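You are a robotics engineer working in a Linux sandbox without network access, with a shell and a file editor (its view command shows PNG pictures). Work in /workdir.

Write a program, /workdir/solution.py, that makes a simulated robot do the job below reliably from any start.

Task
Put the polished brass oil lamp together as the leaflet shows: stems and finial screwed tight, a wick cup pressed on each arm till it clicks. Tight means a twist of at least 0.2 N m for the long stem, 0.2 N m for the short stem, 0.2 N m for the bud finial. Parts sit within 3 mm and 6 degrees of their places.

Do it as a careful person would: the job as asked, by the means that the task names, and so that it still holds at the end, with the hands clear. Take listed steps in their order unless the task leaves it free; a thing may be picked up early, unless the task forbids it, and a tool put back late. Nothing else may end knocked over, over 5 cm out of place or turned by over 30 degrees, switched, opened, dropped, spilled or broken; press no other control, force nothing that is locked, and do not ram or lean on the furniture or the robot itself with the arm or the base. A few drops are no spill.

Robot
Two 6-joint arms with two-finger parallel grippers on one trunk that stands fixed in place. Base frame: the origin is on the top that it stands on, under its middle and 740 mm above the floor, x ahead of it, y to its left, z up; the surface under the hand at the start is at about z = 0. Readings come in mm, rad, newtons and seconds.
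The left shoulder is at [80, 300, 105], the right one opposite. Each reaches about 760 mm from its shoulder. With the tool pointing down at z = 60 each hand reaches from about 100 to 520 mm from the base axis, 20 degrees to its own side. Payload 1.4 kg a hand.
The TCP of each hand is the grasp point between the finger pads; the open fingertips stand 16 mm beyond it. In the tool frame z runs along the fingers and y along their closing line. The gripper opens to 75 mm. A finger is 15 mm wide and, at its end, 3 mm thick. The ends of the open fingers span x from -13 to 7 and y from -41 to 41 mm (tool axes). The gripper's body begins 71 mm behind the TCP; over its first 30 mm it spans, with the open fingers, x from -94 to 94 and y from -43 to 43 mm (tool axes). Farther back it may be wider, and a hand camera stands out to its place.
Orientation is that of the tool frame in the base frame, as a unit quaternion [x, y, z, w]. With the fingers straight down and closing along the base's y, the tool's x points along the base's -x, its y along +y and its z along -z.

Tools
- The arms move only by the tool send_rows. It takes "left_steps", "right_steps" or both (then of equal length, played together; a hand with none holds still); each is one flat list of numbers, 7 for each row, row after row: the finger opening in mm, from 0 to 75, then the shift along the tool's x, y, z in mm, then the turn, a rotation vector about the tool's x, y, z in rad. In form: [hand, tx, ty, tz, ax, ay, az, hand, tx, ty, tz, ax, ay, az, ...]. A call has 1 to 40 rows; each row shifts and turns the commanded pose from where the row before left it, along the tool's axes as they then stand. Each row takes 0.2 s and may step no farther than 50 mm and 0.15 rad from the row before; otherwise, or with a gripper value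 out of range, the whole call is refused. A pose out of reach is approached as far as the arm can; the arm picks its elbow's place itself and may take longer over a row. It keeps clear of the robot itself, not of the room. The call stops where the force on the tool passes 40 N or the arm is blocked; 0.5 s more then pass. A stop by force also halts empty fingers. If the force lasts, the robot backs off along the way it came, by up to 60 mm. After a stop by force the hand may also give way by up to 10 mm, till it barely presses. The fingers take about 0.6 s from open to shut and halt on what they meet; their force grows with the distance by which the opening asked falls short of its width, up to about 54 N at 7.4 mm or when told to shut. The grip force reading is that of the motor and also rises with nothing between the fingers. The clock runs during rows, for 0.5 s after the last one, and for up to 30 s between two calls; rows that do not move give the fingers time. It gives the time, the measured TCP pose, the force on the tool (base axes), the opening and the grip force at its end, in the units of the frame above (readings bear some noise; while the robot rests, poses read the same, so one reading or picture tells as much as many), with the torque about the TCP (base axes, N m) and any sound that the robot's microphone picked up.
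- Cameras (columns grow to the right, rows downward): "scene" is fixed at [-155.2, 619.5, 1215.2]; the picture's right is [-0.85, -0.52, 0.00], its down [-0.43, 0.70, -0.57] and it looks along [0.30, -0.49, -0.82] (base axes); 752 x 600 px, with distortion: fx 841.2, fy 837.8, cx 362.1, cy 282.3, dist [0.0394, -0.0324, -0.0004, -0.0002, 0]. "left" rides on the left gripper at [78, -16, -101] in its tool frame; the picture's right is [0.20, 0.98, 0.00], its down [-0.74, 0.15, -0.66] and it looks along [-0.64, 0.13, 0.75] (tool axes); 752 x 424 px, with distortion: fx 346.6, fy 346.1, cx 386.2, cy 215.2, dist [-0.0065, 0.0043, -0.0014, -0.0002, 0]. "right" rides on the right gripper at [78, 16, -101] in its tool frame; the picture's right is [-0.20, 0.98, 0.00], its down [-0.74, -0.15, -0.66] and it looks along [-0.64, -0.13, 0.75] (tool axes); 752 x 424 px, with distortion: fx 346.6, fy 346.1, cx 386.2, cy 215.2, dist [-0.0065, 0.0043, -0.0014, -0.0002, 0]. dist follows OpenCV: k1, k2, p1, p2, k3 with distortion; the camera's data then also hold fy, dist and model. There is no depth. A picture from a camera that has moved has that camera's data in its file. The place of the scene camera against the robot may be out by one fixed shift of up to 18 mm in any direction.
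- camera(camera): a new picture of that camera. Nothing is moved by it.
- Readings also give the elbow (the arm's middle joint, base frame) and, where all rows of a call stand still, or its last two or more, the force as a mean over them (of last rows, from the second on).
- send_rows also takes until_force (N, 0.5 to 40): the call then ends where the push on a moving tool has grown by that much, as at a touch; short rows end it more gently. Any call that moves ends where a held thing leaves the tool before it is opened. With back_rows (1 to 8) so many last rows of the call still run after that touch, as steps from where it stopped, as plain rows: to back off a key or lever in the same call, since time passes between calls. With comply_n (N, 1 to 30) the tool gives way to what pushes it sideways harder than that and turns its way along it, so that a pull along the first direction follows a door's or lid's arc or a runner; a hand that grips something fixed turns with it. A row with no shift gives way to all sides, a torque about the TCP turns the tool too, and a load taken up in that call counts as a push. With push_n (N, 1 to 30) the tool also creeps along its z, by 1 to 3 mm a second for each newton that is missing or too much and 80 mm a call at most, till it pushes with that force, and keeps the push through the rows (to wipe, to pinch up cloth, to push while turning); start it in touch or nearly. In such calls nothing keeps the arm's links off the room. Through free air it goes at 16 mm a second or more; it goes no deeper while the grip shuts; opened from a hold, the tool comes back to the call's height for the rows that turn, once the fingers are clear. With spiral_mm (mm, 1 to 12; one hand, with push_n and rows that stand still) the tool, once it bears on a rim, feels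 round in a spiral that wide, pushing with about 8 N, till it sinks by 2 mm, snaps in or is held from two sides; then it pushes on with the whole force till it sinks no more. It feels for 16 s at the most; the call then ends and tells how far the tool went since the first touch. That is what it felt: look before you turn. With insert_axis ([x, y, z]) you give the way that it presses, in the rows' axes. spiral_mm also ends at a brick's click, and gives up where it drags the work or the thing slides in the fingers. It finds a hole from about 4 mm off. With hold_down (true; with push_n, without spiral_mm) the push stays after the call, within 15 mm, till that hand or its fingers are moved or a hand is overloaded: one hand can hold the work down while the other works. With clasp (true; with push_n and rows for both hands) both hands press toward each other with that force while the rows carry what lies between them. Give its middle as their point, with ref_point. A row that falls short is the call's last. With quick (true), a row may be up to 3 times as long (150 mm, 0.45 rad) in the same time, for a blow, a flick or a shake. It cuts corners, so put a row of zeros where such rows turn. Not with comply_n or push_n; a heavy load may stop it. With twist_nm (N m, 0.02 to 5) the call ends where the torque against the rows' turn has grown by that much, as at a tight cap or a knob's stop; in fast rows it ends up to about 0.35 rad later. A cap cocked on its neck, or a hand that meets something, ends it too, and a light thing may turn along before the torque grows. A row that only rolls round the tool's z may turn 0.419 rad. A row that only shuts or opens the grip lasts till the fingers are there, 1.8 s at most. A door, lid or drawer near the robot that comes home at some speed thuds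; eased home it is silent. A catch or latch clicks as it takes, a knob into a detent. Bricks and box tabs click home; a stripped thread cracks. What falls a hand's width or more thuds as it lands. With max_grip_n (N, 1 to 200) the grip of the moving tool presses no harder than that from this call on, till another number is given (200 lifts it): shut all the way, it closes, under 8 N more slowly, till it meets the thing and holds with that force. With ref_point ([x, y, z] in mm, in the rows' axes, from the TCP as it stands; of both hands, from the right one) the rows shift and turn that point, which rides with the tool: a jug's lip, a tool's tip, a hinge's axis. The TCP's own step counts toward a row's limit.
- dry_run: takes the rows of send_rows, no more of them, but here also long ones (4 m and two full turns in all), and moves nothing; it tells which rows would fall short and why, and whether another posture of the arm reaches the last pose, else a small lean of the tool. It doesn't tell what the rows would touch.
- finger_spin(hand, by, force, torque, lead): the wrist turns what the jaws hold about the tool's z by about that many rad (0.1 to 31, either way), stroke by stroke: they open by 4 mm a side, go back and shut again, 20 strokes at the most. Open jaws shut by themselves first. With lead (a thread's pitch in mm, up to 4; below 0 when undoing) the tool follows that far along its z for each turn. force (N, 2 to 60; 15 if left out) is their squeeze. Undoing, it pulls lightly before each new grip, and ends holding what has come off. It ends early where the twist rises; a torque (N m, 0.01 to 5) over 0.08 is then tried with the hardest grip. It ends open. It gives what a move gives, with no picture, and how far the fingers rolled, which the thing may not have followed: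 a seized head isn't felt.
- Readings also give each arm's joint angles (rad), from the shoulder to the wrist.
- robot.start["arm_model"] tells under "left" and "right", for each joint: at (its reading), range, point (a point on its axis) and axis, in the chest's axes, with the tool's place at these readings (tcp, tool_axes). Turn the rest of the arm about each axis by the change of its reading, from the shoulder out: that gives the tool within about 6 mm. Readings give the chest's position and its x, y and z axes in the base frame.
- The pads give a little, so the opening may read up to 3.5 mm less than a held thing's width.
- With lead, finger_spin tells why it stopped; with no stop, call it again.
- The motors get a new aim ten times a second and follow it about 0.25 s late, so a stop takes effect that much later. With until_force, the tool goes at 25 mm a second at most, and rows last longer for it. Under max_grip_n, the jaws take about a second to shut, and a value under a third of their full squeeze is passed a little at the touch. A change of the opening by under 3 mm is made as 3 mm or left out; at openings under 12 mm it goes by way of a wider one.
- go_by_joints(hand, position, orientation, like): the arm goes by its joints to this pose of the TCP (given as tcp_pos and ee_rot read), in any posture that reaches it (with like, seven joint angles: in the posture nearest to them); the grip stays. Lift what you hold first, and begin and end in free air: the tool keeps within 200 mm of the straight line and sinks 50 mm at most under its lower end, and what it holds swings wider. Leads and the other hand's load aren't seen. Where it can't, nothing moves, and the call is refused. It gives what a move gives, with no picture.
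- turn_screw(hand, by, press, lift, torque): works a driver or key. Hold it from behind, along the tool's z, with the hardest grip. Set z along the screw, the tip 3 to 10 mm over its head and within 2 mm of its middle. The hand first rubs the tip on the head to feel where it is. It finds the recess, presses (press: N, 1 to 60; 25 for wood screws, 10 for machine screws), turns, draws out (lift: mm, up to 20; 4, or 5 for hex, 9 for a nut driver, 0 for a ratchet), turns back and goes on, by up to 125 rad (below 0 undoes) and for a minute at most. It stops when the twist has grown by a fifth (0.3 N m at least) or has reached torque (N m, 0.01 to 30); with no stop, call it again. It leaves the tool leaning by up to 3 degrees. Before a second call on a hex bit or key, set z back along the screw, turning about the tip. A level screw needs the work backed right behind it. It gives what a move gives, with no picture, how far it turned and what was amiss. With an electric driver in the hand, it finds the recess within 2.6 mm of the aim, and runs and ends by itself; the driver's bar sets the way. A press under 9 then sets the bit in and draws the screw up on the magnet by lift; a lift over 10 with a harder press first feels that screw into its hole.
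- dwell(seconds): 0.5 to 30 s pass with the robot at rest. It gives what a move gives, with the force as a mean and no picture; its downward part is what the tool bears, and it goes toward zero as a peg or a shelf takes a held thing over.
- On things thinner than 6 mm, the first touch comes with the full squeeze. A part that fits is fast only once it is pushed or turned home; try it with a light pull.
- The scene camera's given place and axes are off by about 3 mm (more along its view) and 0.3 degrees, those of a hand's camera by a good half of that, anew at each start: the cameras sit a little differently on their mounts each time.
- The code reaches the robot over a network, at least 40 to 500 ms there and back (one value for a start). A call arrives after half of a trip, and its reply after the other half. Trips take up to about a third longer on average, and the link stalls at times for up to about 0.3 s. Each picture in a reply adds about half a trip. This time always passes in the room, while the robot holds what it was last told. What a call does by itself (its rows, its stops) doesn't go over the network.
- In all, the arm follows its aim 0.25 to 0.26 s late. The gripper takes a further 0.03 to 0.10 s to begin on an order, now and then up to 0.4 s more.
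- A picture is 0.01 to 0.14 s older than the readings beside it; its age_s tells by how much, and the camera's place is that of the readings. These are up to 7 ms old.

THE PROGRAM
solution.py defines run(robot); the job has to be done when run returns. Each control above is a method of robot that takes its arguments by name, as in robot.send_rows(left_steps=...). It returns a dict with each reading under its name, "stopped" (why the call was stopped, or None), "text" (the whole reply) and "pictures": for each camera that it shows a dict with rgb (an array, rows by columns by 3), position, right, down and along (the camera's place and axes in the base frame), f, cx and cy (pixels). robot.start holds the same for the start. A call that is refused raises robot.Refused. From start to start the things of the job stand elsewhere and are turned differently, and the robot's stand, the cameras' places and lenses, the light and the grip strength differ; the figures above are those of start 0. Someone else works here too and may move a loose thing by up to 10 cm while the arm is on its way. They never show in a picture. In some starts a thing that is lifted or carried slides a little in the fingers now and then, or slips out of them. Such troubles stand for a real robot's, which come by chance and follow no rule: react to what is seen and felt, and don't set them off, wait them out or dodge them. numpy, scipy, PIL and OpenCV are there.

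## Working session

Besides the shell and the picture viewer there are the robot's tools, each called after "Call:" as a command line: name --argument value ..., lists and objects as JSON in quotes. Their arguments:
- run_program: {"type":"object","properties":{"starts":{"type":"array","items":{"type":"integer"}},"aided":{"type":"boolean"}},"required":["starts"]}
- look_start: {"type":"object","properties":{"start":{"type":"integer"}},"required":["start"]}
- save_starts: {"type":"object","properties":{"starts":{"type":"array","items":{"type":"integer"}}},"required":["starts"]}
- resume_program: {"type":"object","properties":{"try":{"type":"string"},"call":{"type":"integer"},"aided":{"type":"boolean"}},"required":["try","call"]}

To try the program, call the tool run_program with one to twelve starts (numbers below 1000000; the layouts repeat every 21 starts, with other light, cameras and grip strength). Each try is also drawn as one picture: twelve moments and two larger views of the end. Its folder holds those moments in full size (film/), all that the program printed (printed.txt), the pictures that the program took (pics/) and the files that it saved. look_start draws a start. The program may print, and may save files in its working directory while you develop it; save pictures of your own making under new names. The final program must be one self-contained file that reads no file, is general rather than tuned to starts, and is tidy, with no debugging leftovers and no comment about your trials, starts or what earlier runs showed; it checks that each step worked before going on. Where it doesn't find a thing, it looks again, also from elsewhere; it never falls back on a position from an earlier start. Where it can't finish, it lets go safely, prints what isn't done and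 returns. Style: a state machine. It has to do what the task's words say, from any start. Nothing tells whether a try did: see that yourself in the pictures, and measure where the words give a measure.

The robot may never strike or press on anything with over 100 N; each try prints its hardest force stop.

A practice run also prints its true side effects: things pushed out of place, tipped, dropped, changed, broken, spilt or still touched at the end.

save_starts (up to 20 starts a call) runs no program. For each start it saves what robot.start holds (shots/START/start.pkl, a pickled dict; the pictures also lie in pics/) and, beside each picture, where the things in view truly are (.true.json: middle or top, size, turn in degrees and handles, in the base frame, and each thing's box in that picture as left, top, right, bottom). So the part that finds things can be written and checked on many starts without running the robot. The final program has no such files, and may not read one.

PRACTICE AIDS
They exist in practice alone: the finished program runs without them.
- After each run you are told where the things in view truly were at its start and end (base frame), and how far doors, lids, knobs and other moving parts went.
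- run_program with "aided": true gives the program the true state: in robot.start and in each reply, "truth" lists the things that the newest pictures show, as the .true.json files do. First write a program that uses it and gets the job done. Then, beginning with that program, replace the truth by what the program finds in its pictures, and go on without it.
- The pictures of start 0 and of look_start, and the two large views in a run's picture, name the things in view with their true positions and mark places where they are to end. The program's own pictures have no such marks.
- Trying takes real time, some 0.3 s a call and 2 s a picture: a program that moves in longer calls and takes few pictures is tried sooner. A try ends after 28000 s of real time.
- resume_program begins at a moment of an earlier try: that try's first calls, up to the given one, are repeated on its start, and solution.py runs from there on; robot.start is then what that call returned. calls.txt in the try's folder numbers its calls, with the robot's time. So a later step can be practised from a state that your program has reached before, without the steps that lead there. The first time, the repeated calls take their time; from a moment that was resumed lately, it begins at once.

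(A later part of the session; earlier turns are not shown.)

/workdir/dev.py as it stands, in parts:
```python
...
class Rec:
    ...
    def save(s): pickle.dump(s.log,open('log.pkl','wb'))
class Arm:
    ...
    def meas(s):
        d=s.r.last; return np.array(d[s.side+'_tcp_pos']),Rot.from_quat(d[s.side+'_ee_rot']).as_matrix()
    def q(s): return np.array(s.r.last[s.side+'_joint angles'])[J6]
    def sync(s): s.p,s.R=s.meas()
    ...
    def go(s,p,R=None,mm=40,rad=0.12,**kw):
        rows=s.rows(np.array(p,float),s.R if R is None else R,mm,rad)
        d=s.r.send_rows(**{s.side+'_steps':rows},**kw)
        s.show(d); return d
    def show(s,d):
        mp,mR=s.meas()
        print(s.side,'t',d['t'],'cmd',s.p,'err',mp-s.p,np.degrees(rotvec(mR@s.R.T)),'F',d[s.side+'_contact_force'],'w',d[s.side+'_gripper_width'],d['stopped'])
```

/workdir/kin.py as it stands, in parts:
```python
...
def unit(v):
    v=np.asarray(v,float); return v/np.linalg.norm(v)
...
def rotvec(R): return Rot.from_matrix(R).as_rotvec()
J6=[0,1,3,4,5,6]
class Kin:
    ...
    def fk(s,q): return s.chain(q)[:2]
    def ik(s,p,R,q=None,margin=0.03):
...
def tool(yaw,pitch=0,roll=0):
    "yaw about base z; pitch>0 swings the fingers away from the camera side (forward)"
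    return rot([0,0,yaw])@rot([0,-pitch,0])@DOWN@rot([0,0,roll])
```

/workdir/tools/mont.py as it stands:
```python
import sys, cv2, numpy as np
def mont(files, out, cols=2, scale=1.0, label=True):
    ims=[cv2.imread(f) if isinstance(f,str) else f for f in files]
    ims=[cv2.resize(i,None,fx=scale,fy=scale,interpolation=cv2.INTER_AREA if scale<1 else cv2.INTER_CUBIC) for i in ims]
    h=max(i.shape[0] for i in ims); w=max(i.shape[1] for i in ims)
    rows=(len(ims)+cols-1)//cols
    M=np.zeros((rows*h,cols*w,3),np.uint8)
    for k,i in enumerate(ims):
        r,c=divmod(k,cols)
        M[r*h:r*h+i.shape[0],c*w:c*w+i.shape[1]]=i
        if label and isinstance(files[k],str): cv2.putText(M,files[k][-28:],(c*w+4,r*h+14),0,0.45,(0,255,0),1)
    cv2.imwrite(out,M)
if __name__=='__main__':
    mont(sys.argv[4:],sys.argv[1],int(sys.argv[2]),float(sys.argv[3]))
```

View /workdir/runs/004_start0/film.png

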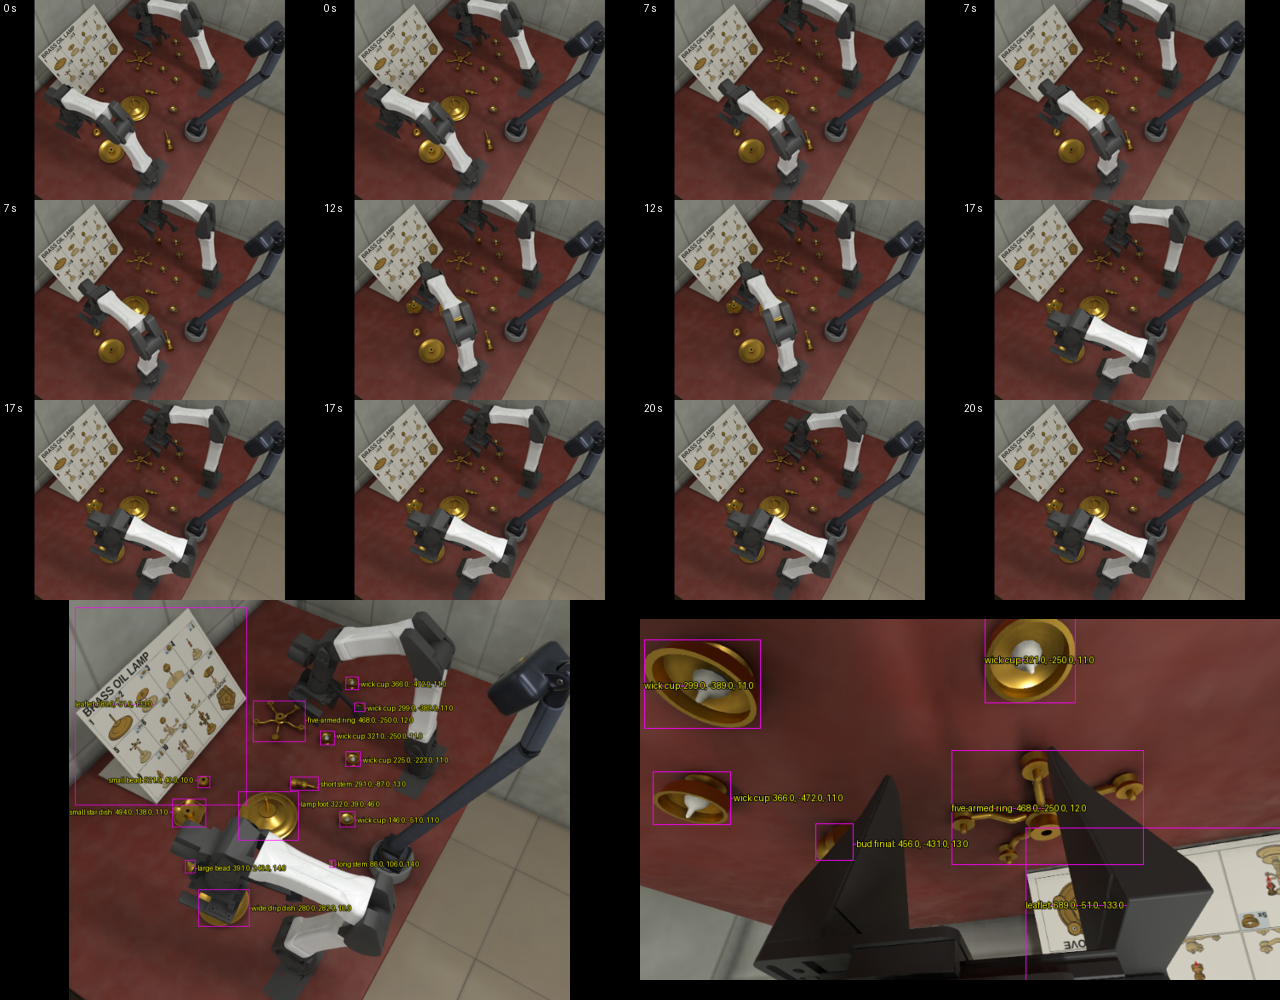

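```bash
cd /workdir && cat > tools/lg.py <<'EOF'
import pickle,sys
STD=('t:','left_','right_','chest')
def extra(d): return [l for l in d['text'].split('\n') if not l.startswith(STD) and 'joints allow' not in l]
if __name__=='__main__':
    L=pickle.load(open(sys.argv[1]+'/log.pkl','rb'))
    a=int(sys.argv[2]) if len(sys.argv)>2 else 0; b=int(sys.argv[3]) if len(sys.argv)>3 else 9999
    for i,(n,kw,d) in enumerate(L):
        if a<=i<=b: print(i,n,{k:(len(v)//7 if 'steps' in k else v) for k,v in kw.items()},d.get('t'),round(d.get('wall',0),1),d.get('left_tcp_pos'),d.get('right_tcp_pos'),extra(d))
EOF
python3 tools/lg.py runs/004_start0
```

```text
0 start {} 0.0 0 [396.8, 296.8, 115.4] [398.3, -296.5, 119.4] []
1 send_rows {'left_steps': 4} 1.5 0.8 [381.9, 254.6, 233.4] [398.4, -296.2, 119.3] ['left hand out of reach, approached as far as the arm can: row 4 (row 4: joint 4 at its end (1 is at the shoulder); short by 14.0 mm and 0.017 rad)']
2 send_rows {'right_steps': 4} 3.2 0.8 [381.9, 254.6, 233.5] [382.2, -281.6, 228.8] ['right hand out of reach, approached as far as the arm can: row 4 (row 4: joint 4 at its end (1 is at the shoulder); short by 20.0 mm and 0.052 rad)']
3 send_rows {'left_steps': 7} 4.3 0.5 [395.0, 243.1, 234.0] [382.4, -281.6, 229.0] ['left hand out of reach, approached as far as the arm can: row 1 (row 1: joint 4 at its end (1 is at the shoulder); short by 20.0 mm and 0.017 rad)']
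4 camera {'camera': 'left'} None 0.8 None None ['taken']
5 send_rows {'left_steps': 3} 6.6 0.8 [341.3, 230.9, 137.6] [382.8, -281.2, 229.4] []
6 camera {'camera': 'left'} None 0.9 None None ['taken']
7 send_rows {'left_steps': 5} 9.3 1.0 [407.8, 145.1, 216.5] [382.6, -282.3, 229.8] ['left hand out of reach, approached as far as the arm can: row 5 (row 5: joint 4 at its end (1 is at the shoulder); short by 30.0 mm and 0.0 rad)']
8 camera {'camera': 'left'} None 0.7 None None ['taken']
9 send_rows {'left_steps': 3} 11.3 0.8 [356.0, 130.4, 118.2] [382.3, -281.7, 229.8] []
10 camera {'camera': 'left'} None 0.7 None None ['taken']
11 send_rows {'left_steps': 9} 14.2 1.2 [190.1, 324.1, 200.1] [382.3, -281.6, 229.8] ['left hand out of reach, approached as far as the arm can: row 7 (row 7: joint 4 at its end (1 is at the shoulder); short by 12.0 mm and 0.0 rad)']
12 send_rows {'right_steps': 6} 15.4 0.5 [190.2, 324.0, 200.1] [400.7, -273.2, 229.1] ['right hand out of reach, approached as far as the arm can: row 1 (row 1: joint 4 at its end (1 is at the shoulder); short by 21.0 mm and 0.017 rad)']
13 camera {'camera': 'right'} None 0.7 None None ['taken']
14 send_rows {'right_steps': 3} 17.4 0.8 [190.2, 324.1, 200.1] [341.1, -261.9, 132.7] []
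15 camera {'camera': 'right'} None 0.9 None None ['taken']
16 send_rows {'right_steps': 2} 19.2 0.7 [190.2, 324.1, 200.1] [351.7, -285.6, 63.2] []
17 camera {'camera': 'right'} None 0.8 None None ['taken']
18 dry_run {'right_steps': 1} None 0.3 None None ['right hand would fall short: row 1 (row 1: joint 2 at its end (1 is at the shoulder); short by 62.0 mm and 0.0 rad; no clear posture reaches the last pose from here)']
```

```bash
cd /workdir && python3 - <<'EOF'
import numpy as np
# planar model; r from joint-1 axis
def planar(r,z,pitch,side=1):
    # tool z dir, tool x dir (side=1: camera behind/below)
    tz=np.array([np.sin(pitch),-np.cos(pitch)]); tx=np.array([-np.cos(pitch),-np.sin(pitch)])
    w=np.array([r-20,z-105])-tz*240.3-tx*44*side
    d=np.linalg.norm(w); a=264;b=np.hypot(245,60)
    if d>a+b or d<20: return None
    el=np.arctan2(w[1],w[0]); A=np.arccos(np.clip((a*a+d*d-b*b)/(2*a*d),-1,1)); 
    up=el+A; q2=np.pi/2-up
    e=a*np.array([np.cos(up),np.sin(up)]); f=w-e; fa=np.arctan2(f[1],f[0])-np.arctan2(60,245)
    q3=np.pi/2+(-fa)-q2; q4=(np.pi/2-pitch)+fa
    ok=-1.53<q2<2.05 and .04<q3<3.05 and abs(q4)<1.53
    return (q2,q3,q4) if ok else None
for side in (1,0,-1):
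  print('side',side)
  for z in (10,50,100,130,150,170,190,210,240,270,300,350):
    s=f'z{z:4d}:'
    for r in range(100,760,50):
        ok=[p for p in range(-60,150,2) if planar(r,z,np.radians(p),side)]
        s+=f' {r}[{ok[0]},{ok[-1]}]' if ok else f' {r}[-]'
    print(s)
EOF
```

```text
side 1
z  10: 100[-60,38] 150[-60,48] 200[-48,52] 250[-38,56] 300[-30,66] 350[-20,78] 400[-12,80] 450[-2,84] 500[8,88] 550[20,92] 600[30,98] 650[42,106] 700[56,130] 750[72,114]
z  50: 100[-60,42] 150[-48,52] 200[-38,64] 250[-30,66] 300[-22,72] 350[-16,84] 400[-8,86] 450[2,88] 500[12,92] 550[22,96] 600[34,102] 650[46,108] 700[58,134] 750[74,118]
z 100: 100[-30,50] 150[-28,58] 200[-24,70] 250[-18,78] 300[-14,82] 350[-8,92] 400[0,92] 450[8,94] 500[16,98] 550[28,102] 600[38,106] 650[50,114] 700[62,126] 750[78,122]
z 130: 100[-10,54] 150[-14,64] 200[-14,74] 250[-12,84] 300[-8,88] 350[-2,98] 400[4,98] 450[12,98] 500[20,102] 550[30,104] 600[42,110] 650[52,116] 700[64,142] 750[80,126]
z 150: 100[2,58] 150[-6,66] 200[-8,78] 250[-6,90] 300[-2,92] 350[2,100] 400[8,100] 450[14,102] 500[22,104] 550[34,108] 600[44,112] 650[54,118] 700[66,142] 750[82,126]
z 170: 100[12,62] 150[2,70] 200[-2,80] 250[0,94] 300[2,96] 350[6,104] 400[10,104] 450[18,104] 500[26,106] 550[36,110] 600[46,114] 650[56,120] 700[68,144] 750[84,128]
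z 190: 100[20,66] 150[8,74] 200[4,84] 250[4,100] 300[6,100] 350[10,108] 400[14,106] 450[20,108] 500[28,108] 550[38,112] 600[48,116] 650[58,122] 700[70,144] 750[86,128]
z 210: 100[26,70] 150[16,76] 200[10,86] 250[10,104] 300[10,106] 350[14,110] 400[18,110] 450[24,110] 500[32,112] 550[42,114] 600[50,118] 650[60,124] 700[72,146] 750[88,128]
z 240: 100[36,76] 150[24,82] 200[18,92] 250[16,112] 300[16,114] 350[20,116] 400[24,114] 450[28,114] 500[36,116] 550[46,118] 600[56,122] 650[64,128] 700[76,146] 750[94,128]
z 270: 100[42,82] 150[32,88] 200[26,100] 250[24,118] 300[24,124] 350[26,120] 400[28,118] 450[34,118] 500[42,120] 550[50,122] 600[60,126] 650[70,132] 700[80,148] 750[100,128]
z 300: 100[48,88] 150[40,96] 200[34,108] 250[30,126] 300[30,128] 350[32,124] 400[34,122] 450[40,122] 500[48,124] 550[56,126] 600[64,130] 650[74,136] 700[86,148] 750[106,124]
z 350: 100[58,100] 150[50,108] 200[44,140] 250[42,140] 300[40,134] 350[42,132] 400[44,130] 450[50,130] 500[56,130] 550[64,132] 600[72,136] 650[82,146] 700[94,146] 750[-]
side 0
z  10: 100[-60,28] 150[-56,38] 200[-46,40] 250[-38,46] 300[-32,56] 350[-24,70] 400[-18,74] 450[-10,78] 500[-2,84] 550[10,90] 600[20,96] 650[32,106] 700[46,118] 750[64,102]
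z  50: 100[-48,32] 150[-42,42] 200[-36,54] 250[-30,54] 300[-24,62] 350[-18,76] 400[-12,80] 450[-6,82] 500[2,88] 550[12,92] 600[24,100] 650[34,136] 700[48,122] 750[66,106]
z 100: 100[-12,40] 150[-20,48] 200[-20,60] 250[-18,66] 300[-16,72] 350[-10,84] 400[-6,86] 450[0,90] 500[8,94] 550[16,98] 600[28,104] 650[38,112] 700[52,128] 750[68,112]
z 130: 100[8,44] 150[-8,54] 200[-12,64] 250[-10,74] 300[-8,78] 350[-6,90] 400[-2,90] 450[4,94] 500[12,96] 550[20,102] 600[30,106] 650[42,116] 700[54,130] 750[70,114]
z 150: 100[18,48] 150[0,56] 200[-4,68] 250[-6,80] 300[-4,82] 350[-2,94] 400[2,94] 450[8,96] 500[14,100] 550[22,104] 600[34,110] 650[44,118] 700[56,132] 750[72,114]
z 170: 100[24,52] 150[8,60] 200[2,70] 250[0,84] 300[0,86] 350[2,96] 400[6,98] 450[10,98] 500[16,102] 550[26,106] 600[36,112] 650[46,120] 700[58,132] 750[74,116]
z 190: 100[30,56] 150[14,64] 200[6,74] 250[4,88] 300[4,92] 350[6,100] 400[8,100] 450[14,102] 500[20,104] 550[28,108] 600[38,114] 650[48,122] 700[60,134] 750[78,116]
z 210: 100[34,60] 150[20,66] 200[12,78] 250[8,94] 300[8,96] 350[10,104] 400[12,104] 450[16,104] 500[22,106] 550[30,110] 600[40,116] 650[50,126] 700[62,134] 750[80,116]
z 240: 100[40,66] 150[28,72] 200[20,84] 250[16,100] 300[14,104] 350[14,108] 400[18,108] 450[22,108] 500[26,110] 550[36,114] 600[44,120] 650[54,130] 700[66,136] 750[86,116]
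z 270: 100[46,72] 150[34,78] 200[26,90] 250[22,108] 300[20,116] 350[20,114] 400[22,112] 450[26,114] 500[32,116] 550[40,118] 600[50,124] 650[60,136] 700[72,136] 750[92,114]
z 300: 100[50,78] 150[40,86] 200[32,98] 250[28,116] 300[26,120] 350[26,118] 400[28,116] 450[32,118] 500[38,120] 550[46,122] 600[54,128] 650[64,148] 700[76,136] 750[102,108]
z 350: 100[56,90] 150[48,98] 200[42,130] 250[38,132] 300[36,128] 350[36,126] 400[36,124] 450[40,124] 500[46,126] 550[54,130] 600[62,136] 650[72,148] 700[86,134] 750[-]
side -1
z  10: 100[-56,18] 150[-48,28] 200[-42,32] 250[-38,36] 300[-32,46] 350[-26,62] 400[-22,68] 450[-16,72] 500[-8,78] 550[0,86] 600[10,94] 650[22,120] 700[34,108] 750[52,92]
z  50: 100[-26,22] 150[-32,32] 200[-32,44] 250[-28,44] 300[-24,52] 350[-20,68] 400[-16,72] 450[-10,76] 500[-4,82] 550[2,88] 600[12,98] 650[24,124] 700[36,114] 750[54,98]
z 100: 100[-] 150[-10,38] 200[-16,50] 250[-16,56] 300[-16,60] 350[-12,76] 400[-8,80] 450[-4,84] 500[2,88] 550[8,94] 600[18,102] 650[28,130] 700[40,118] 750[56,102]
z 130: 100[-] 150[4,42] 200[-6,54] 250[-8,64] 300[-8,66] 350[-8,82] 400[-4,84] 450[0,88] 500[4,92] 550[12,98] 600[20,104] 650[32,132] 700[44,120] 750[58,104]
z 150: 100[-] 150[10,46] 200[0,56] 250[-4,70] 300[-4,72] 350[-4,86] 400[-2,88] 450[2,90] 500[8,94] 550[14,100] 600[22,106] 650[34,134] 700[46,122] 750[60,106]
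z 170: 100[-] 150[16,48] 200[6,60] 250[0,74] 300[0,76] 350[0,90] 400[2,90] 450[6,92] 500[10,96] 550[16,102] 600[26,110] 650[36,136] 700[48,122] 750[62,106]
z 190: 100[44,44] 150[22,52] 200[10,62] 250[6,78] 300[4,80] 350[4,92] 400[6,94] 450[8,96] 500[12,100] 550[18,104] 600[28,112] 650[38,136] 700[50,124] 750[66,108]
z 210: 100[46,48] 150[26,56] 200[16,66] 250[10,84] 300[8,86] 350[8,96] 400[8,96] 450[12,98] 500[16,102] 550[22,106] 600[30,114] 650[40,138] 700[52,124] 750[68,108]
z 240: 100[48,56] 150[32,62] 200[22,72] 250[16,90] 300[14,94] 350[12,102] 400[14,102] 450[16,104] 500[20,106] 550[26,110] 600[34,118] 650[44,140] 700[56,126] 750[72,108]
z 270: 100[50,62] 150[36,68] 200[28,78] 250[22,98] 300[18,104] 350[18,106] 400[18,106] 450[20,108] 500[24,110] 550[30,116] 600[38,122] 650[48,140] 700[60,126] 750[78,106]
z 300: 100[52,68] 150[42,74] 200[32,86] 250[28,106] 300[24,112] 350[22,112] 400[24,110] 450[26,112] 500[28,114] 550[34,120] 600[44,128] 650[52,140] 700[64,126] 750[86,104]
z 350: 100[58,80] 150[48,86] 200[40,120] 250[36,124] 300[32,120] 350[32,120] 400[32,118] 450[34,120] 500[36,122] 550[44,128] 600[52,140] 650[62,140] 700[74,126] 750[-]
```

```bash
cd /workdir && cat >> dev.py <<'EOF'
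    def goj(s,p,R,mm=40,rad=0.12,**kw):
        q0,_=s.k.ik(s.p,s.R,s.q(),0.0)
        q1,e=s.k.ik(np.array(p,float),R,q0)
        if e>0.5: q1,e=s.k.ik(np.array(p,float),R,None)
        if e>0.5: print('UNREACHABLE',p,q1,e); return None
        for n in range(1,41):
            P=[s.k.fk(q0+(q1-q0)*i/n) for i in range(1,n+1)]
            pp,RR=s.p,s.R; rows=[]; ok=True
            for a,b in P:
                dp=RR.T@(a-pp); dv=rotvec(RR.T@b); pp,RR=a,b
                ok&=np.linalg.norm(dp)<mm and np.linalg.norm(dv)<rad
                rows+=[s.w,*dp,*dv]
            if ok: break
        s.p,s.R=pp,RR; s.qc=q1
        d=s.r.send_rows(**{s.side+'_steps':[float(x) for x in rows]},**kw)
        s.show(d); print('    qerr',(s.q()-q1)*1000); return d
EOF
cat > solution.py <<'EOF'
import sys,os
sys.path.insert(0,'/workdir')
from dev import *
def run(robot):
    r=Rec(robot)
    try:
        L=Arm(r,'left'); Rr=Arm(r,'right')
        for i in range(3): L.go(L.p)
        for ax in range(3):
          for sg in (1,-1):
            for i in range(6): L.go(L.p+sg*np.eye(3)[ax]*1.5)
        for y in (90,-20):
            for x,z in ((640,290),(590,190),(540,110)):
                L.goj([x,y,z],tool(-0.2,1.2 if z>200 else 1.0))
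                d=r.camera(camera='left')
        L.goj([480,100,250],tool(0,1))
        L.goj([380,350,200],tool(0,0.5))
        for y in (-100,-200):
            for x,z in ((640,290),(590,190),(540,110)):
                Rr.goj([x,y,z],tool(0.2,1.2 if z>200 else 1.0))
                r.camera(camera='right')
    finally:
        r.save()
EOF
```

```text
(no output)
```

Call:
run_program --starts '[0]' --aided true

```text
start 0: the program ran to its end; ended at 76 s after 64 calls; force stops 0; side effects: none; picture: runs/005_start0/film.png
truly, at the start (base frame, mm): lamp foot middle [322.0, 39.0, 46.0], turned -5.0 degrees; wide drip dish middle [280.0, 282.0, 10.0], turned -4.0 degrees; large bead middle [391.0, 246.0, 14.0], turned 72.0 degrees; five-armed ring middle [468.0, -250.0, 12.0], turned -15.0 degrees; small bead middle [521.0, 40.0, 10.0], turned 86.0 degrees; small star dish middle [494.0, 138.0, 11.0], turned 105.0 degrees; long stem middle [86.0, 106.0, 14.0], turned -46.0 degrees; short stem middle [291.0, -87.0, 13.0], turned -163.0 degrees; bud finial middle [456.0, -431.0, 13.0], turned -61.0 degrees; wick cup middle [321.0, -250.0, 11.0], turned 125.0 degrees; wick cup middle [146.0, -51.0, 11.0], turned 23.0 degrees; wick cup middle [225.0, -223.0, 11.0], turned -63.0 degrees; wick cup middle [366.0, -472.0, 11.0], turned 112.0 degrees; wick cup middle [299.0, -389.0, 11.0], turned 164.0 degrees; leaflet middle [689.0, -51.0, 133.0], turned -88.0 degrees
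truly, at the end (base frame, mm): lamp foot middle [322.0, 39.0, 46.0], turned -5.0 degrees; wide drip dish middle [280.0, 282.0, 10.0], turned -4.0 degrees; large bead middle [391.0, 246.0, 14.0], turned 72.0 degrees; five-armed ring middle [468.0, -250.0, 12.0], turned -15.0 degrees; small bead middle [521.0, 40.0, 10.0], turned 86.0 degrees; small star dish middle [494.0, 138.0, 11.0], turned 105.0 degrees; long stem middle [86.0, 106.0, 14.0], turned -46.0 degrees; short stem middle [291.0, -87.0, 13.0], turned -163.0 degrees; bud finial middle [456.0, -431.0, 13.0], turned -61.0 degrees; wick cup middle [321.0, -250.0, 11.0], turned 125.0 degrees; wick cup middle [146.0, -51.0, 11.0], turned 23.0 degrees; wick cup middle [225.0, -223.0, 11.0], turned -63.0 degrees; wick cup middle [366.0, -472.0, 11.0], turned 112.0 degrees; wick cup middle [299.0, -389.0, 11.0], turned 164.0 degrees; leaflet middle [689.0, -51.0, 133.0], turned -88.0 degrees
 0.8] [ 0.   -0.11  0.11] F [1.3, 0.2, 0.4] w 75.0 None
left t 40.7 cmd [396.8 296.8 118.4] err [-0.5  0.5 -0.5] [0.12 0.23 0.11] F [0.8, 0.2, 1.8] w 75.0 None
left t 41.8 cmd [396.8 296.8 116.9] err [0.2 0.9 0.2] [0.   0.12 0.23] F [-0.8, 0.3, -0.4] w 75.0 None
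left t 43.0 cmd [396.8 296.8 115.4] err [0.4 0.  0.1] [0.   0.11 0.11] F [-2.1, 0.3, -0.8] w 75.0 None
left t 46.3 cmd [640.  90. 290.] err [-0.1  3.6  0.7] [-0.07  0.14 -0.  ] F [5.8, -3.0, 3.4] w 75.0 None
    qerr [-7.98 -4.36  3.56  3.14 -7.81  0.37]
left t 48.5 cmd [589.99  90.01 189.98] err [1.21 1.99 1.12] [-0.04  0.15  0.31] F [4.6, -2.7, 2.2] w 75.0 None
    qerr [-5.18  3.12 -9.42  7.46  0.62  0.46]
left t 50.5 cmd [540.    90.   109.99] err [ 0.6   2.1  -0.39] [-0.03  0.15  0.06] F [4.3, -2.1, 0.0] w 75.0 None
    qerr [-4.06  0.46 -0.34  2.22 -2.96  0.31]
UNREACHABLE [640, -20, 290] [0.58 0.8  0.56 0.59 1.92 0.14] 25.597454405691238
left t 53.6 cmd [590. -20. 190.] err [-0.1 -1.1  3.5] [-0.51 -0.47  0.09] F [-2.3, 2.7, -1.0] w 75.0 None
    qerr [ 1.25 -1.97 -5.18 -1.38  2.1   4.3 ]
left t 55.6 cmd [540. -20. 110.] err [ 0.5 -0.2  1.2] [-0.12 -0.25 -0.1 ] F [5.4, -3.0, 0.4] w 75.0 None
    qerr [-0.41 -0.82 -1.85 -0.98 -1.09 -1.19]
left t 58.2 cmd [480. 100. 250.] err [ 0.6 -0.9 -0.3] [ 0.06  0.07 -0.36] F [3.6, -2.6, 1.7] w 75.0 None
    qerr [-1.25  3.24 -3.85  0.49 -5.94 -4.87]
left t 60.9 cmd [380. 350. 200.] err [ 1.7 -0.6 -1.1] [ 0.19 -0.31  0.17] F [3.0, 0.9, 2.5] w 75.0 None
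    qerr [  4.36  -1.09   7.34 -12.34   4.86   5.91]
right t 64.0 cmd [ 640. -100.  290.] err [-3.1 -1.4  0.5] [ 0.06 -0.02 -0.15] F [-4.1, -1.9, -1.7] w 75.0 None
    qerr [  1.29 -19.58  30.85 -11.84   3.37   2.64]
right t 66.2 cmd [ 589.99 -100.    189.99] err [-0.59  1.1  -3.29] [-0.07  0.09  0.15] F [6.3, 2.1, 1.7] w 75.0 None
    qerr [ 2.83  0.07 12.38 -9.42 -0.41 -2.25]
right t 68.2 cmd [ 540.   -100.    109.99] err [ 0.2  -0.2  -3.59] [-0.13  0.08  0.25] F [3.2, 1.7, 0.2] w 75.0 None
    qerr [ -1.31   5.54   5.88 -10.5   -3.61  -3.23]
right t 71.1 cmd [ 640. -200.  290.] err [-1.9  0.2  3.8] [ 0.12 -0.59 -0.15] F [4.9, 1.3, 4.0] w 75.0 None
    qerr [  2.16 -14.38  15.05 -10.53   3.94   3.86]
right t 73.2 cmd [ 590. -200.  190.] err [-0.5 -1.5 -1.2] [-0.08  0.3  -0.12] F [5.3, 1.2, 2.4] w 75.0 None
    qerr [-2.94  1.27  0.17  5.88 -1.28 -0.74]
right t 75.4 cmd [ 540. -200.  110.] err [ 1.3 -0.5 -1.2] [-0.23  0.23 -0.06] F [4.8, 0.7, -0.1] w 75.0 None
    qerr [-1.24  6.31 -7.22  5.28 -0.73 -3.87]
```

```bash
cd /workdir && head -40 runs/005_start0/printed.txt | cut -c8-120; ls runs/005_start0/pics | grep png | tr '\n' ' '; python3 - <<'EOF'
import sys,glob,cv2
sys.path.insert(0,'tools')
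from mont import mont
fs=sorted(f for f in glob.glob('runs/005_start0/pics/*.png') if '/000_' not in f)
mont([cv2.imread(f)[::-1,::-1].copy() for f in fs],'my/m1.jpg',3,0.85)
EOF
```

```text
0.9 cmd [396.8 296.8 115.4] err [ 0.  -0.3  0.1] [0. 0. 0.] F [0.1, -0.4, -0.8] w 75.0 None
2.0 cmd [396.8 296.8 115.4] err [ 0.  -0.3  0.1] [0. 0. 0.] F [-0.2, -0.4, 0.8] w 75.0 None
3.1 cmd [396.8 296.8 115.4] err [ 0.  -0.3  0.1] [0. 0. 0.] F [0.6, -0.6, -1.7] w 75.0 None
4.3 cmd [398.3 296.8 115.4] err [-0.8 -0.3  0.1] [0. 0. 0.] F [-1.5, -0.1, 0.1] w 75.0 None
5.4 cmd [399.8 296.8 115.4] err [-0.2 -0.3  0.8] [-0.   -0.23  0.  ] F [-0.8, -0.1, -0.1] w 75.0 None
6.5 cmd [401.3 296.8 115.4] err [-0.7 -0.6  0.2] [-0.   -0.23  0.  ] F [-1.3, 0.2, -0.3] w 75.0 None
7.6 cmd [402.8 296.8 115.4] err [-0.6  0.3  0.4] [ 0.   -0.11  0.11] F [-4.6, -0.2, -2.3] w 75.0 None
8.7 cmd [404.3 296.8 115.4] err [-0.2 -0.5  0.7] [-0.   -0.23  0.  ] F [-1.3, 0.5, -0.6] w 75.0 None
9.8 cmd [405.8 296.8 115.4] err [ 0.1 -0.4  0.1] [-0.   -0.11  0.  ] F [-0.2, 0.1, -0.2] w 75.0 None
10.8 cmd [404.3 296.8 115.4] err [ 0.7 -0.3 -1.4] [ 0.    0.11 -0.  ] F [0.1, 0.2, 1.5] w 75.0 None
12.0 cmd [402.8 296.8 115.4] err [ 0.  -0.8 -1.5] [ 0.    0.34 -0.  ] F [1.4, 0.1, 0.4] w 75.0 None
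13.1 cmd [401.3 296.8 115.4] err [ 0.5 -0.5 -1.8] [ 0.    0.34 -0.  ] F [1.3, 0.1, 0.1] w 75.0 None
14.2 cmd [399.8 296.8 115.4] err [ 0.6 -0.3 -2. ] [ 0.    0.34 -0.  ] F [2.0, 0.2, -0.1] w 75.0 None
15.3 cmd [398.3 296.8 115.4] err [ 0.6 -0.3 -2.4] [ 0.    0.34 -0.  ] F [0.9, -0.4, 0.4] w 75.0 None
16.5 cmd [396.8 296.8 115.4] err [ 0.6 -0.1 -1.8] [0.   0.23 0.11] F [1.5, 0.6, 0.5] w 75.0 None
17.6 cmd [396.8 298.3 115.4] err [ 0.6 -1.1 -1.9] [ 0.    0.34 -0.  ] F [0.2, -0.1, 0.7] w 75.0 None
18.6 cmd [396.8 299.8 115.4] err [ 0.2 -1.3 -1.7] [0.   0.34 0.11] F [0.6, 0.1, -0.3] w 75.0 None
19.7 cmd [396.8 301.3 115.4] err [ 0.3 -1.4 -1.8] [0.   0.34 0.11] F [1.4, -0.1, 0.5] w 75.0 None
20.8 cmd [396.8 302.8 115.4] err [-0.1 -0.5 -2. ] [0.   0.23 0.11] F [1.4, -1.6, -0.7] w 75.0 None
21.8 cmd [396.8 304.3 115.4] err [-0.3 -0.8 -1.9] [0.   0.34 0.11] F [0.4, -0.3, -0.2] w 75.0 None
23.0 cmd [396.8 305.8 115.4] err [-0.4 -1.  -1.8] [0.   0.34 0.11] F [0.6, -0.2, -0.8] w 75.0 None
24.2 cmd [396.8 304.3 115.4] err [-0.3  0.1 -1.8] [-0.11  0.34  0.  ] F [1.0, -0.3, -0.3] w 75.0 None
25.3 cmd [396.8 302.8 115.4] err [-0.2  0.4 -1.6] [-0.12  0.23 -0.11] F [4.7, 0.0, 1.4] w 75.0 None
26.4 cmd [396.8 301.3 115.4] err [-0.3  1.  -1.6] [ 0.    0.34 -0.  ] F [-0.4, 0.5, -1.3] w 75.0 None
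27.4 cmd [396.8 299.8 115.4] err [-0.1  1.3 -1.6] [ 0.    0.23 -0.  ] F [-0.2, 0.7, -0.4] w 75.0 None
28.5 cmd [396.8 298.3 115.4] err [-0.1  0.6 -1.3] [-0.11  0.23  0.  ] F [4.2, 0.7, 1.4] w 75.0 None
29.6 cmd [396.8 296.8 115.4] err [-0.2  0.8 -1.3] [ 0.    0.23 -0.  ] F [-0.2, 1.2, -0.9] w 75.0 None
30.7 cmd [396.8 296.8 116.9] err [ 0.3  1.5 -1. ] [0.   0.11 0.11] F [3.1, 0.2, 0.3] w 75.0 None
31.8 cmd [396.8 296.8 118.4] err [ 0.1  1.4 -0.8] [0.   0.11 0.11] F [-0.4, 0.4, -0.2] w 75.0 None
32.9 cmd [396.8 296.8 119.9] err [-0.1  1.5 -0.6] [0.   0.11 0.11] F [3.0, 0.6, 0.3] w 75.0 None
33.9 cmd [396.8 296.8 121.4] err [-0.2  1.2 -0.6] [0.   0.23 0.11] F [-0.3, -0.6, -0.6] w 75.0 None
35.0 cmd [396.8 296.8 122.9] err [-0.1  1.1 -1.2] [ 0.    0.11 -0.  ] F [0.6, 0.9, -0.7] w 75.0 None
36.2 cmd [396.8 296.8 124.4] err [ 0.1  0.9 -1.7] [ 0.    0.11 -0.  ] F [-0.5, 0.1, -0.6] w 75.0 None
37.4 cmd [396.8 296.8 122.9] err [ 0.2  0.9 -0.2] [0. 0. 0.] F [-0.4, 0.1, -0.2] w 75.0 None
38.6 cmd [396.8 296.8 121.4] err [0.9 0.3 1.1] [-0.   -0.11  0.  ] F [2.9, 1.2, 2.0] w 75.0 None
39.6 cmd [396.8 296.8 119.9] err [0.7 0.6 0.8] [ 0.   -0.11  0.11] F [1.3, 0.2, 0.4] w 75.0 None
40.7 cmd [396.8 296.8 118.4] err [-0.5  0.5 -0.5] [0.12 0.23 0.11] F [0.8, 0.2, 1.8] w 75.0 None
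41.8 cmd [396.8 296.8 116.9] err [0.2 0.9 0.2] [0.   0.12 0.23] F [-0.8, 0.3, -0.4] w 75.0 None
43.0 cmd [396.8 296.8 115.4] err [0.4 0.  0.1] [0.   0.11 0.11] F [-2.1, 0.3, -0.8] w 75.0 None
46.3 cmd [640.  90. 290.] err [-0.1  3.6  0.7] [-0.07  0.14 -0.  ] F [5.8, -3.0, 3.4] w 75.0 None
000_left.png 000_right.png 000_scene.png 049_left.png 051_left.png 053_left.png 054_left.png 057_left.png 059_left.png 065_right.png 067_right.png 069_right.png 072_right.png 074_right.png 076_right.png 
```

View /workdir/my/m1.jpg

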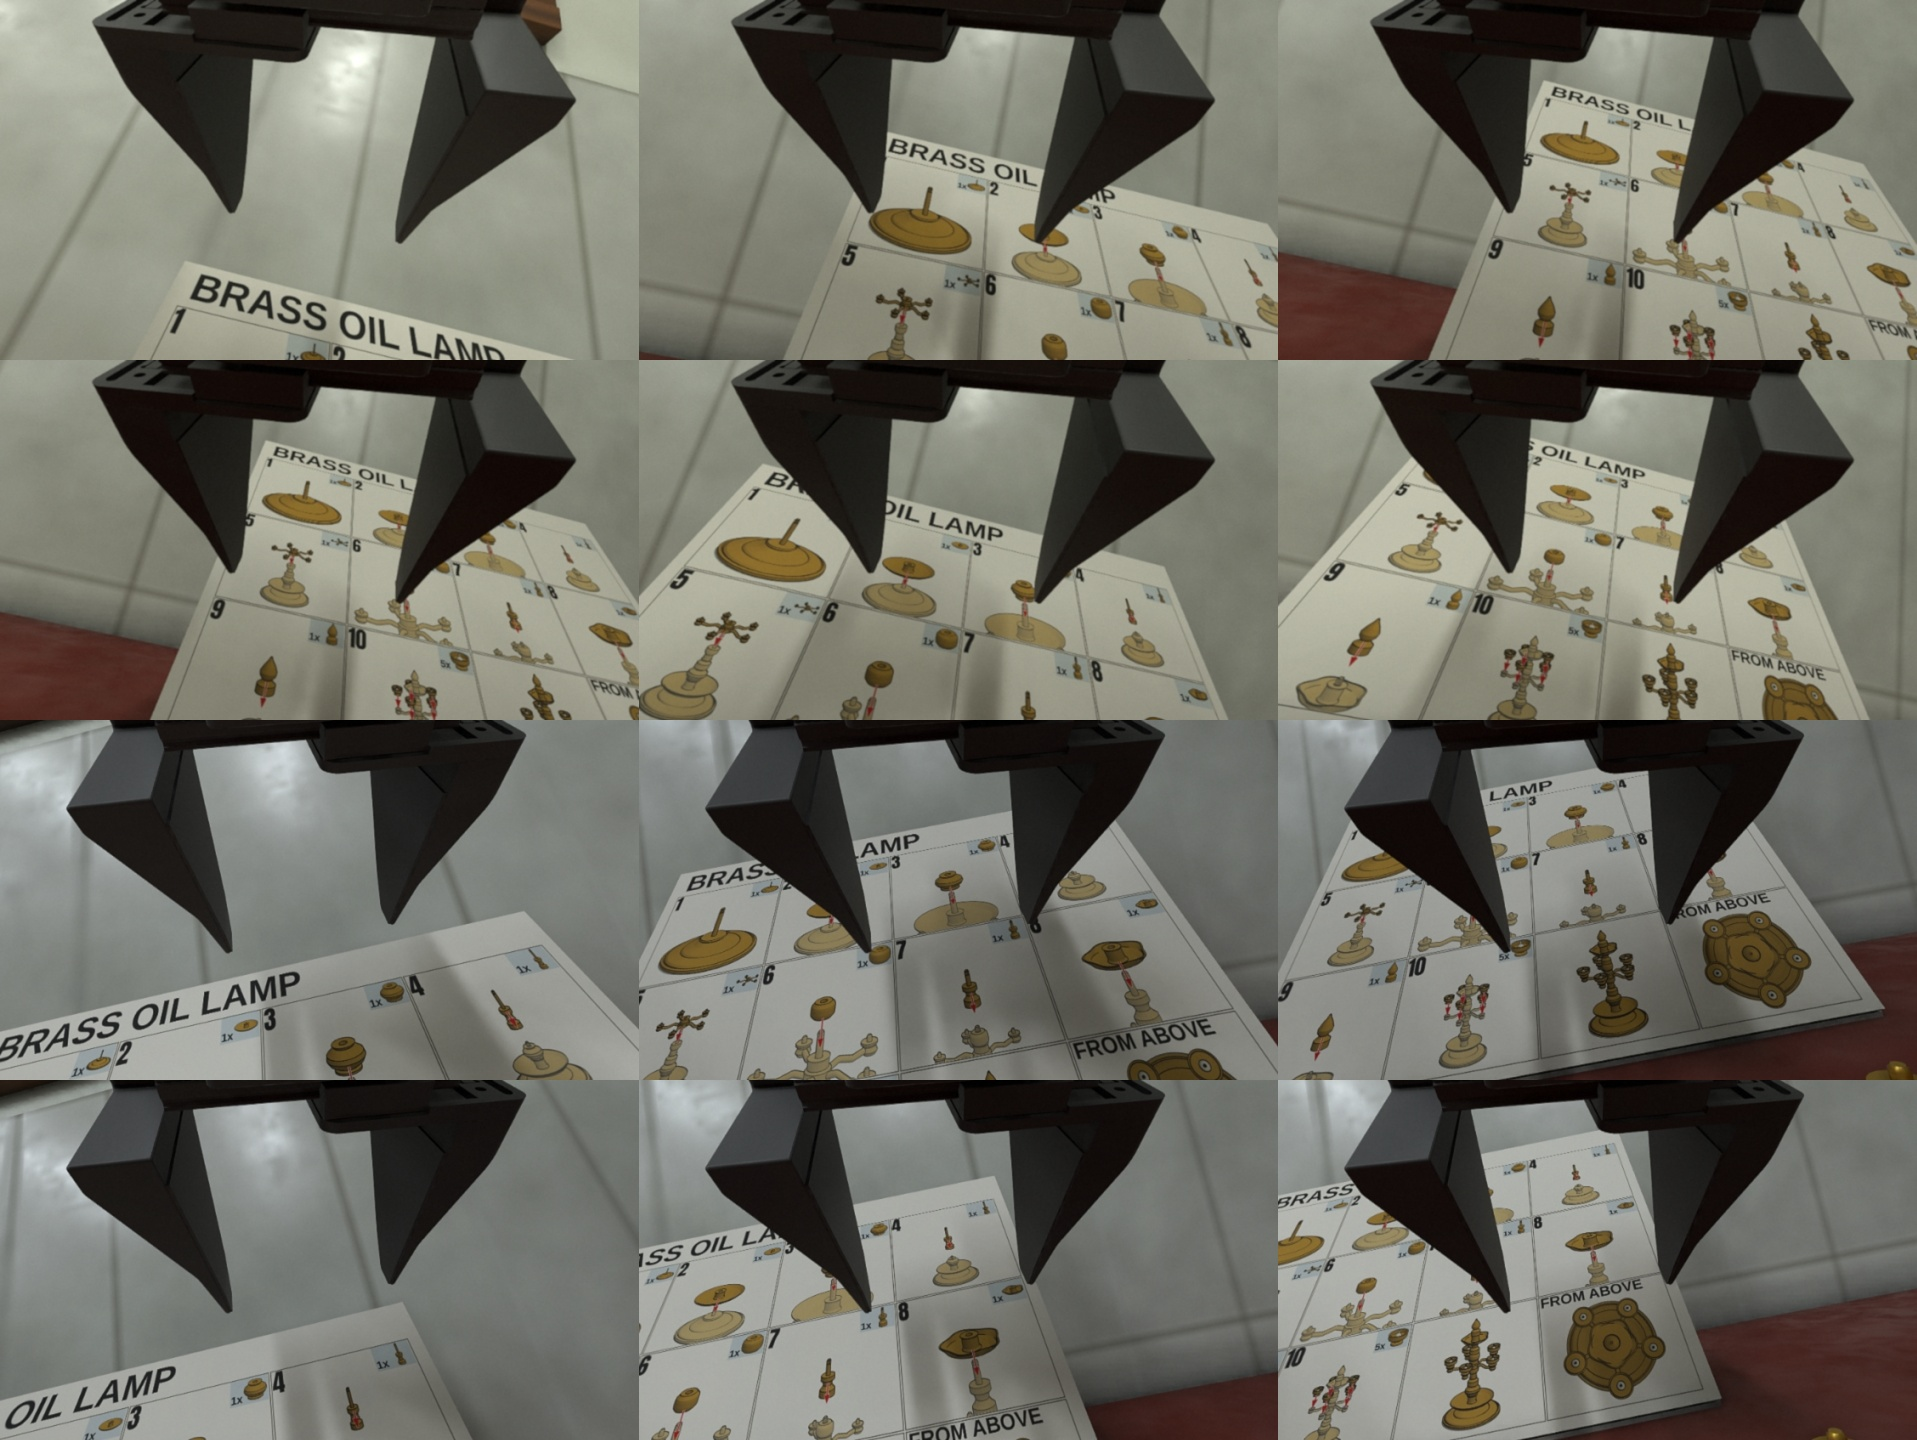

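```bash
cd /workdir && python3 - <<'EOF'
import sys,glob,cv2
sys.path.insert(0,'tools')
from mont import mont
a=cv2.imread('runs/005_start0/pics/076_right.png')[::-1,::-1][200:424,0:520]
b=cv2.imread('runs/005_start0/pics/074_right.png')[::-1,::-1][200:424,0:520]
mont([a.copy(),b.copy()],'my/m1.jpg',1,3)
EOF
```

```text
(no output)
```

View /workdir/my/m1.jpg

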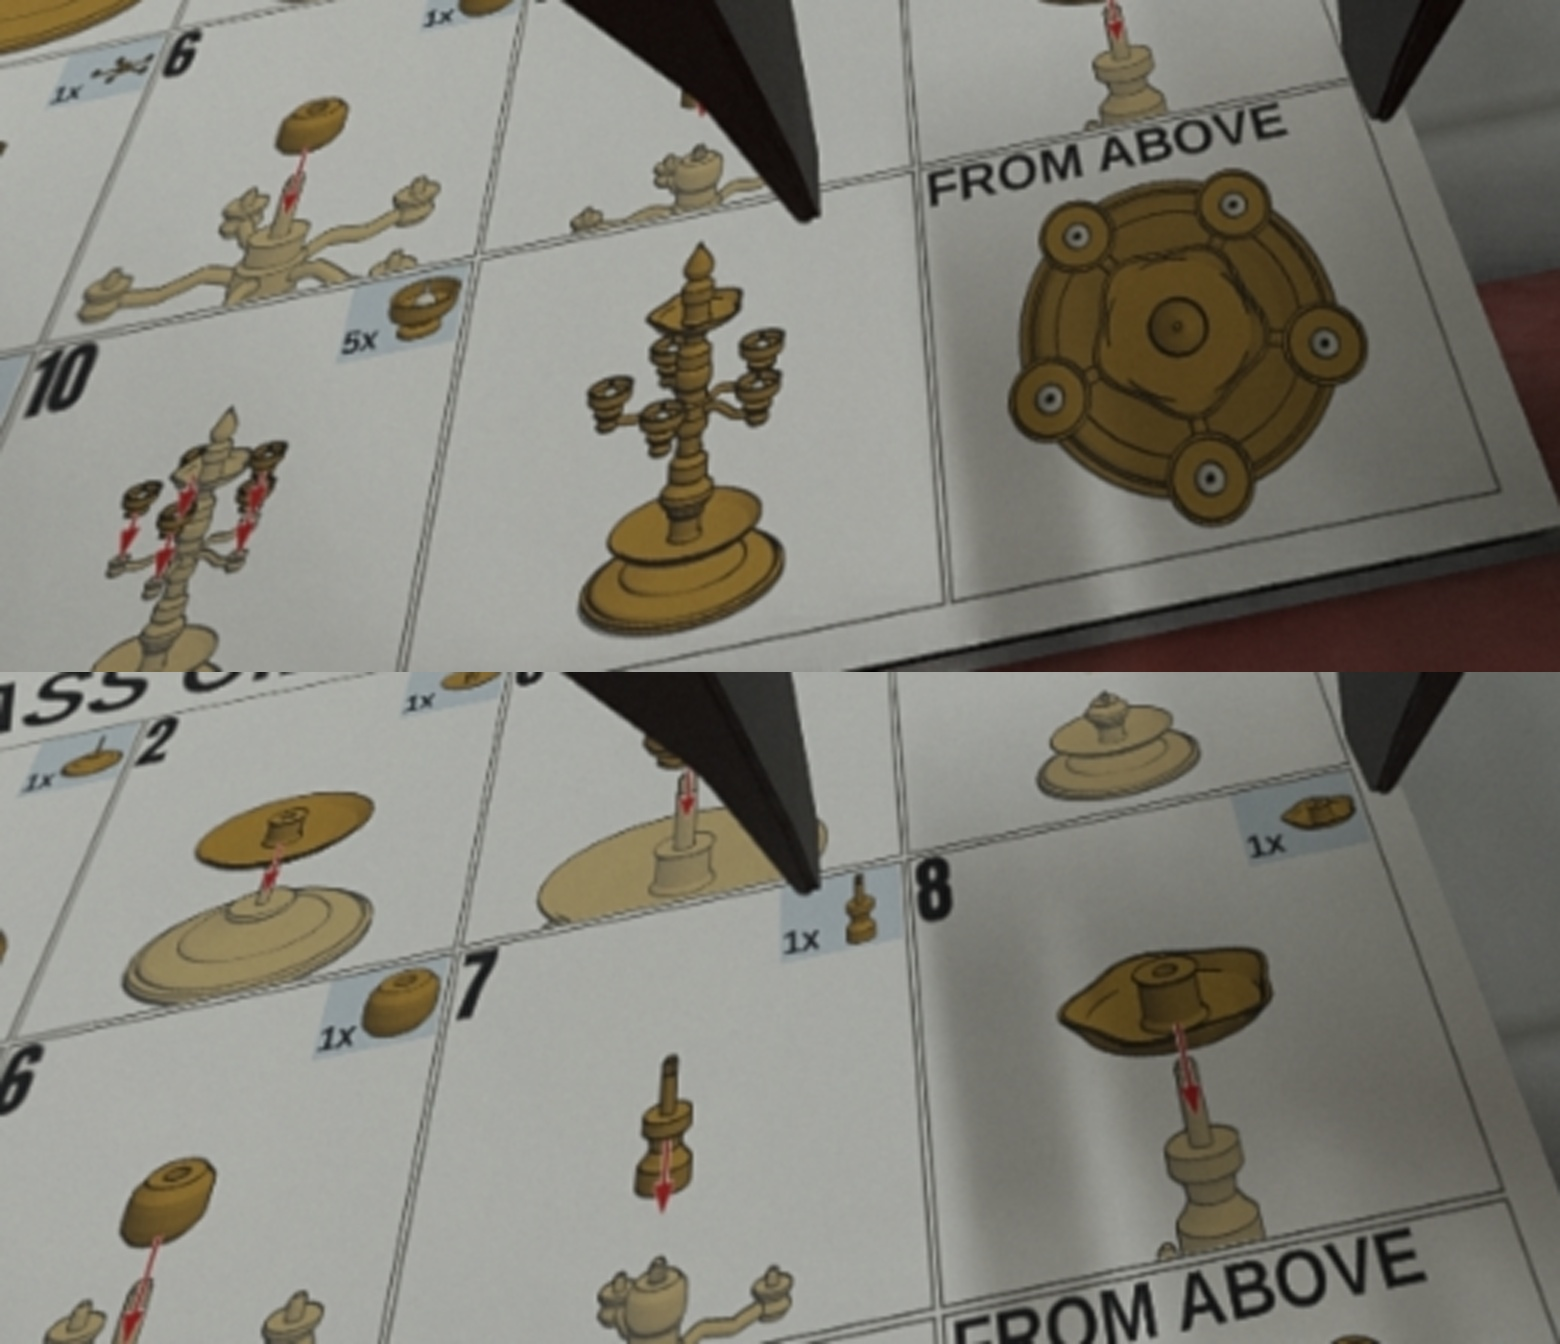

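```bash
cd /workdir
cat > solution.py <<'EOF'
import sys,os
sys.path.insert(0,'/workdir')
from dev import *
def run(robot):
    r=Rec(robot); rng=np.random.default_rng(1)
    try:
        A={s:Arm(r,s) for s in ('left','right')}
        T=[t for t in robot.start['truth'] if t['name']!='leaflet']
        for side,a in A.items():
            sg=1 if side=='left' else -1
            for t in T:
                c=np.array(t['centre'])
                if c[1]*sg<(-100): continue
                az=np.arctan2(c[1]-300*sg,c[0]-60)
                if np.hypot(c[0],c[1])<160 and c[1]*sg<0: continue
                n=0
                for k in range(60):
                    pitch=rng.uniform(-0.2,0.7); yaw=az+rng.uniform(-1.3,1.3)*(n>0 and np.hypot(c[0],c[1])>200 and c[0]<480); R=tool(yaw,pitch)
                    along=R@unit([-78,16*sg,101])
                    back=rng.uniform(30,120)
                    p=c-along*back; p[2]=max(p[2],t['foot_top_z'][1]+45)
                    foot=np.array(T[0]['centre'])
                    cam=p+R@[78,0,-101]
                    if min(np.hypot(*(p-foot)[:2]),np.hypot(*(cam-foot)[:2]))<90: p[2]=max(p[2],130)
                    up=np.r_[p[:2],max(p[2],135)]
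                    if a.k.ik(p,R)[1]>0.5 or a.k.ik(up,R)[1]>0.5: continue
                    a.goj(up,R); d=a.goj(p,R); r.camera(camera=side); 
                    if np.linalg.norm(a.meas()[0]-a.p)>15: print('OFF',d['text']); a.sync()
                    a.goj(up,R)
                    if n==0: r.camera(camera=side)
                    n+=1
                    if n==3: break
            a.goj([250,500*sg,200],tool(0.8*sg,0.5))
        r.camera(camera='scene')
    finally:
        r.save()
EOF
```

```text
(no output)
```

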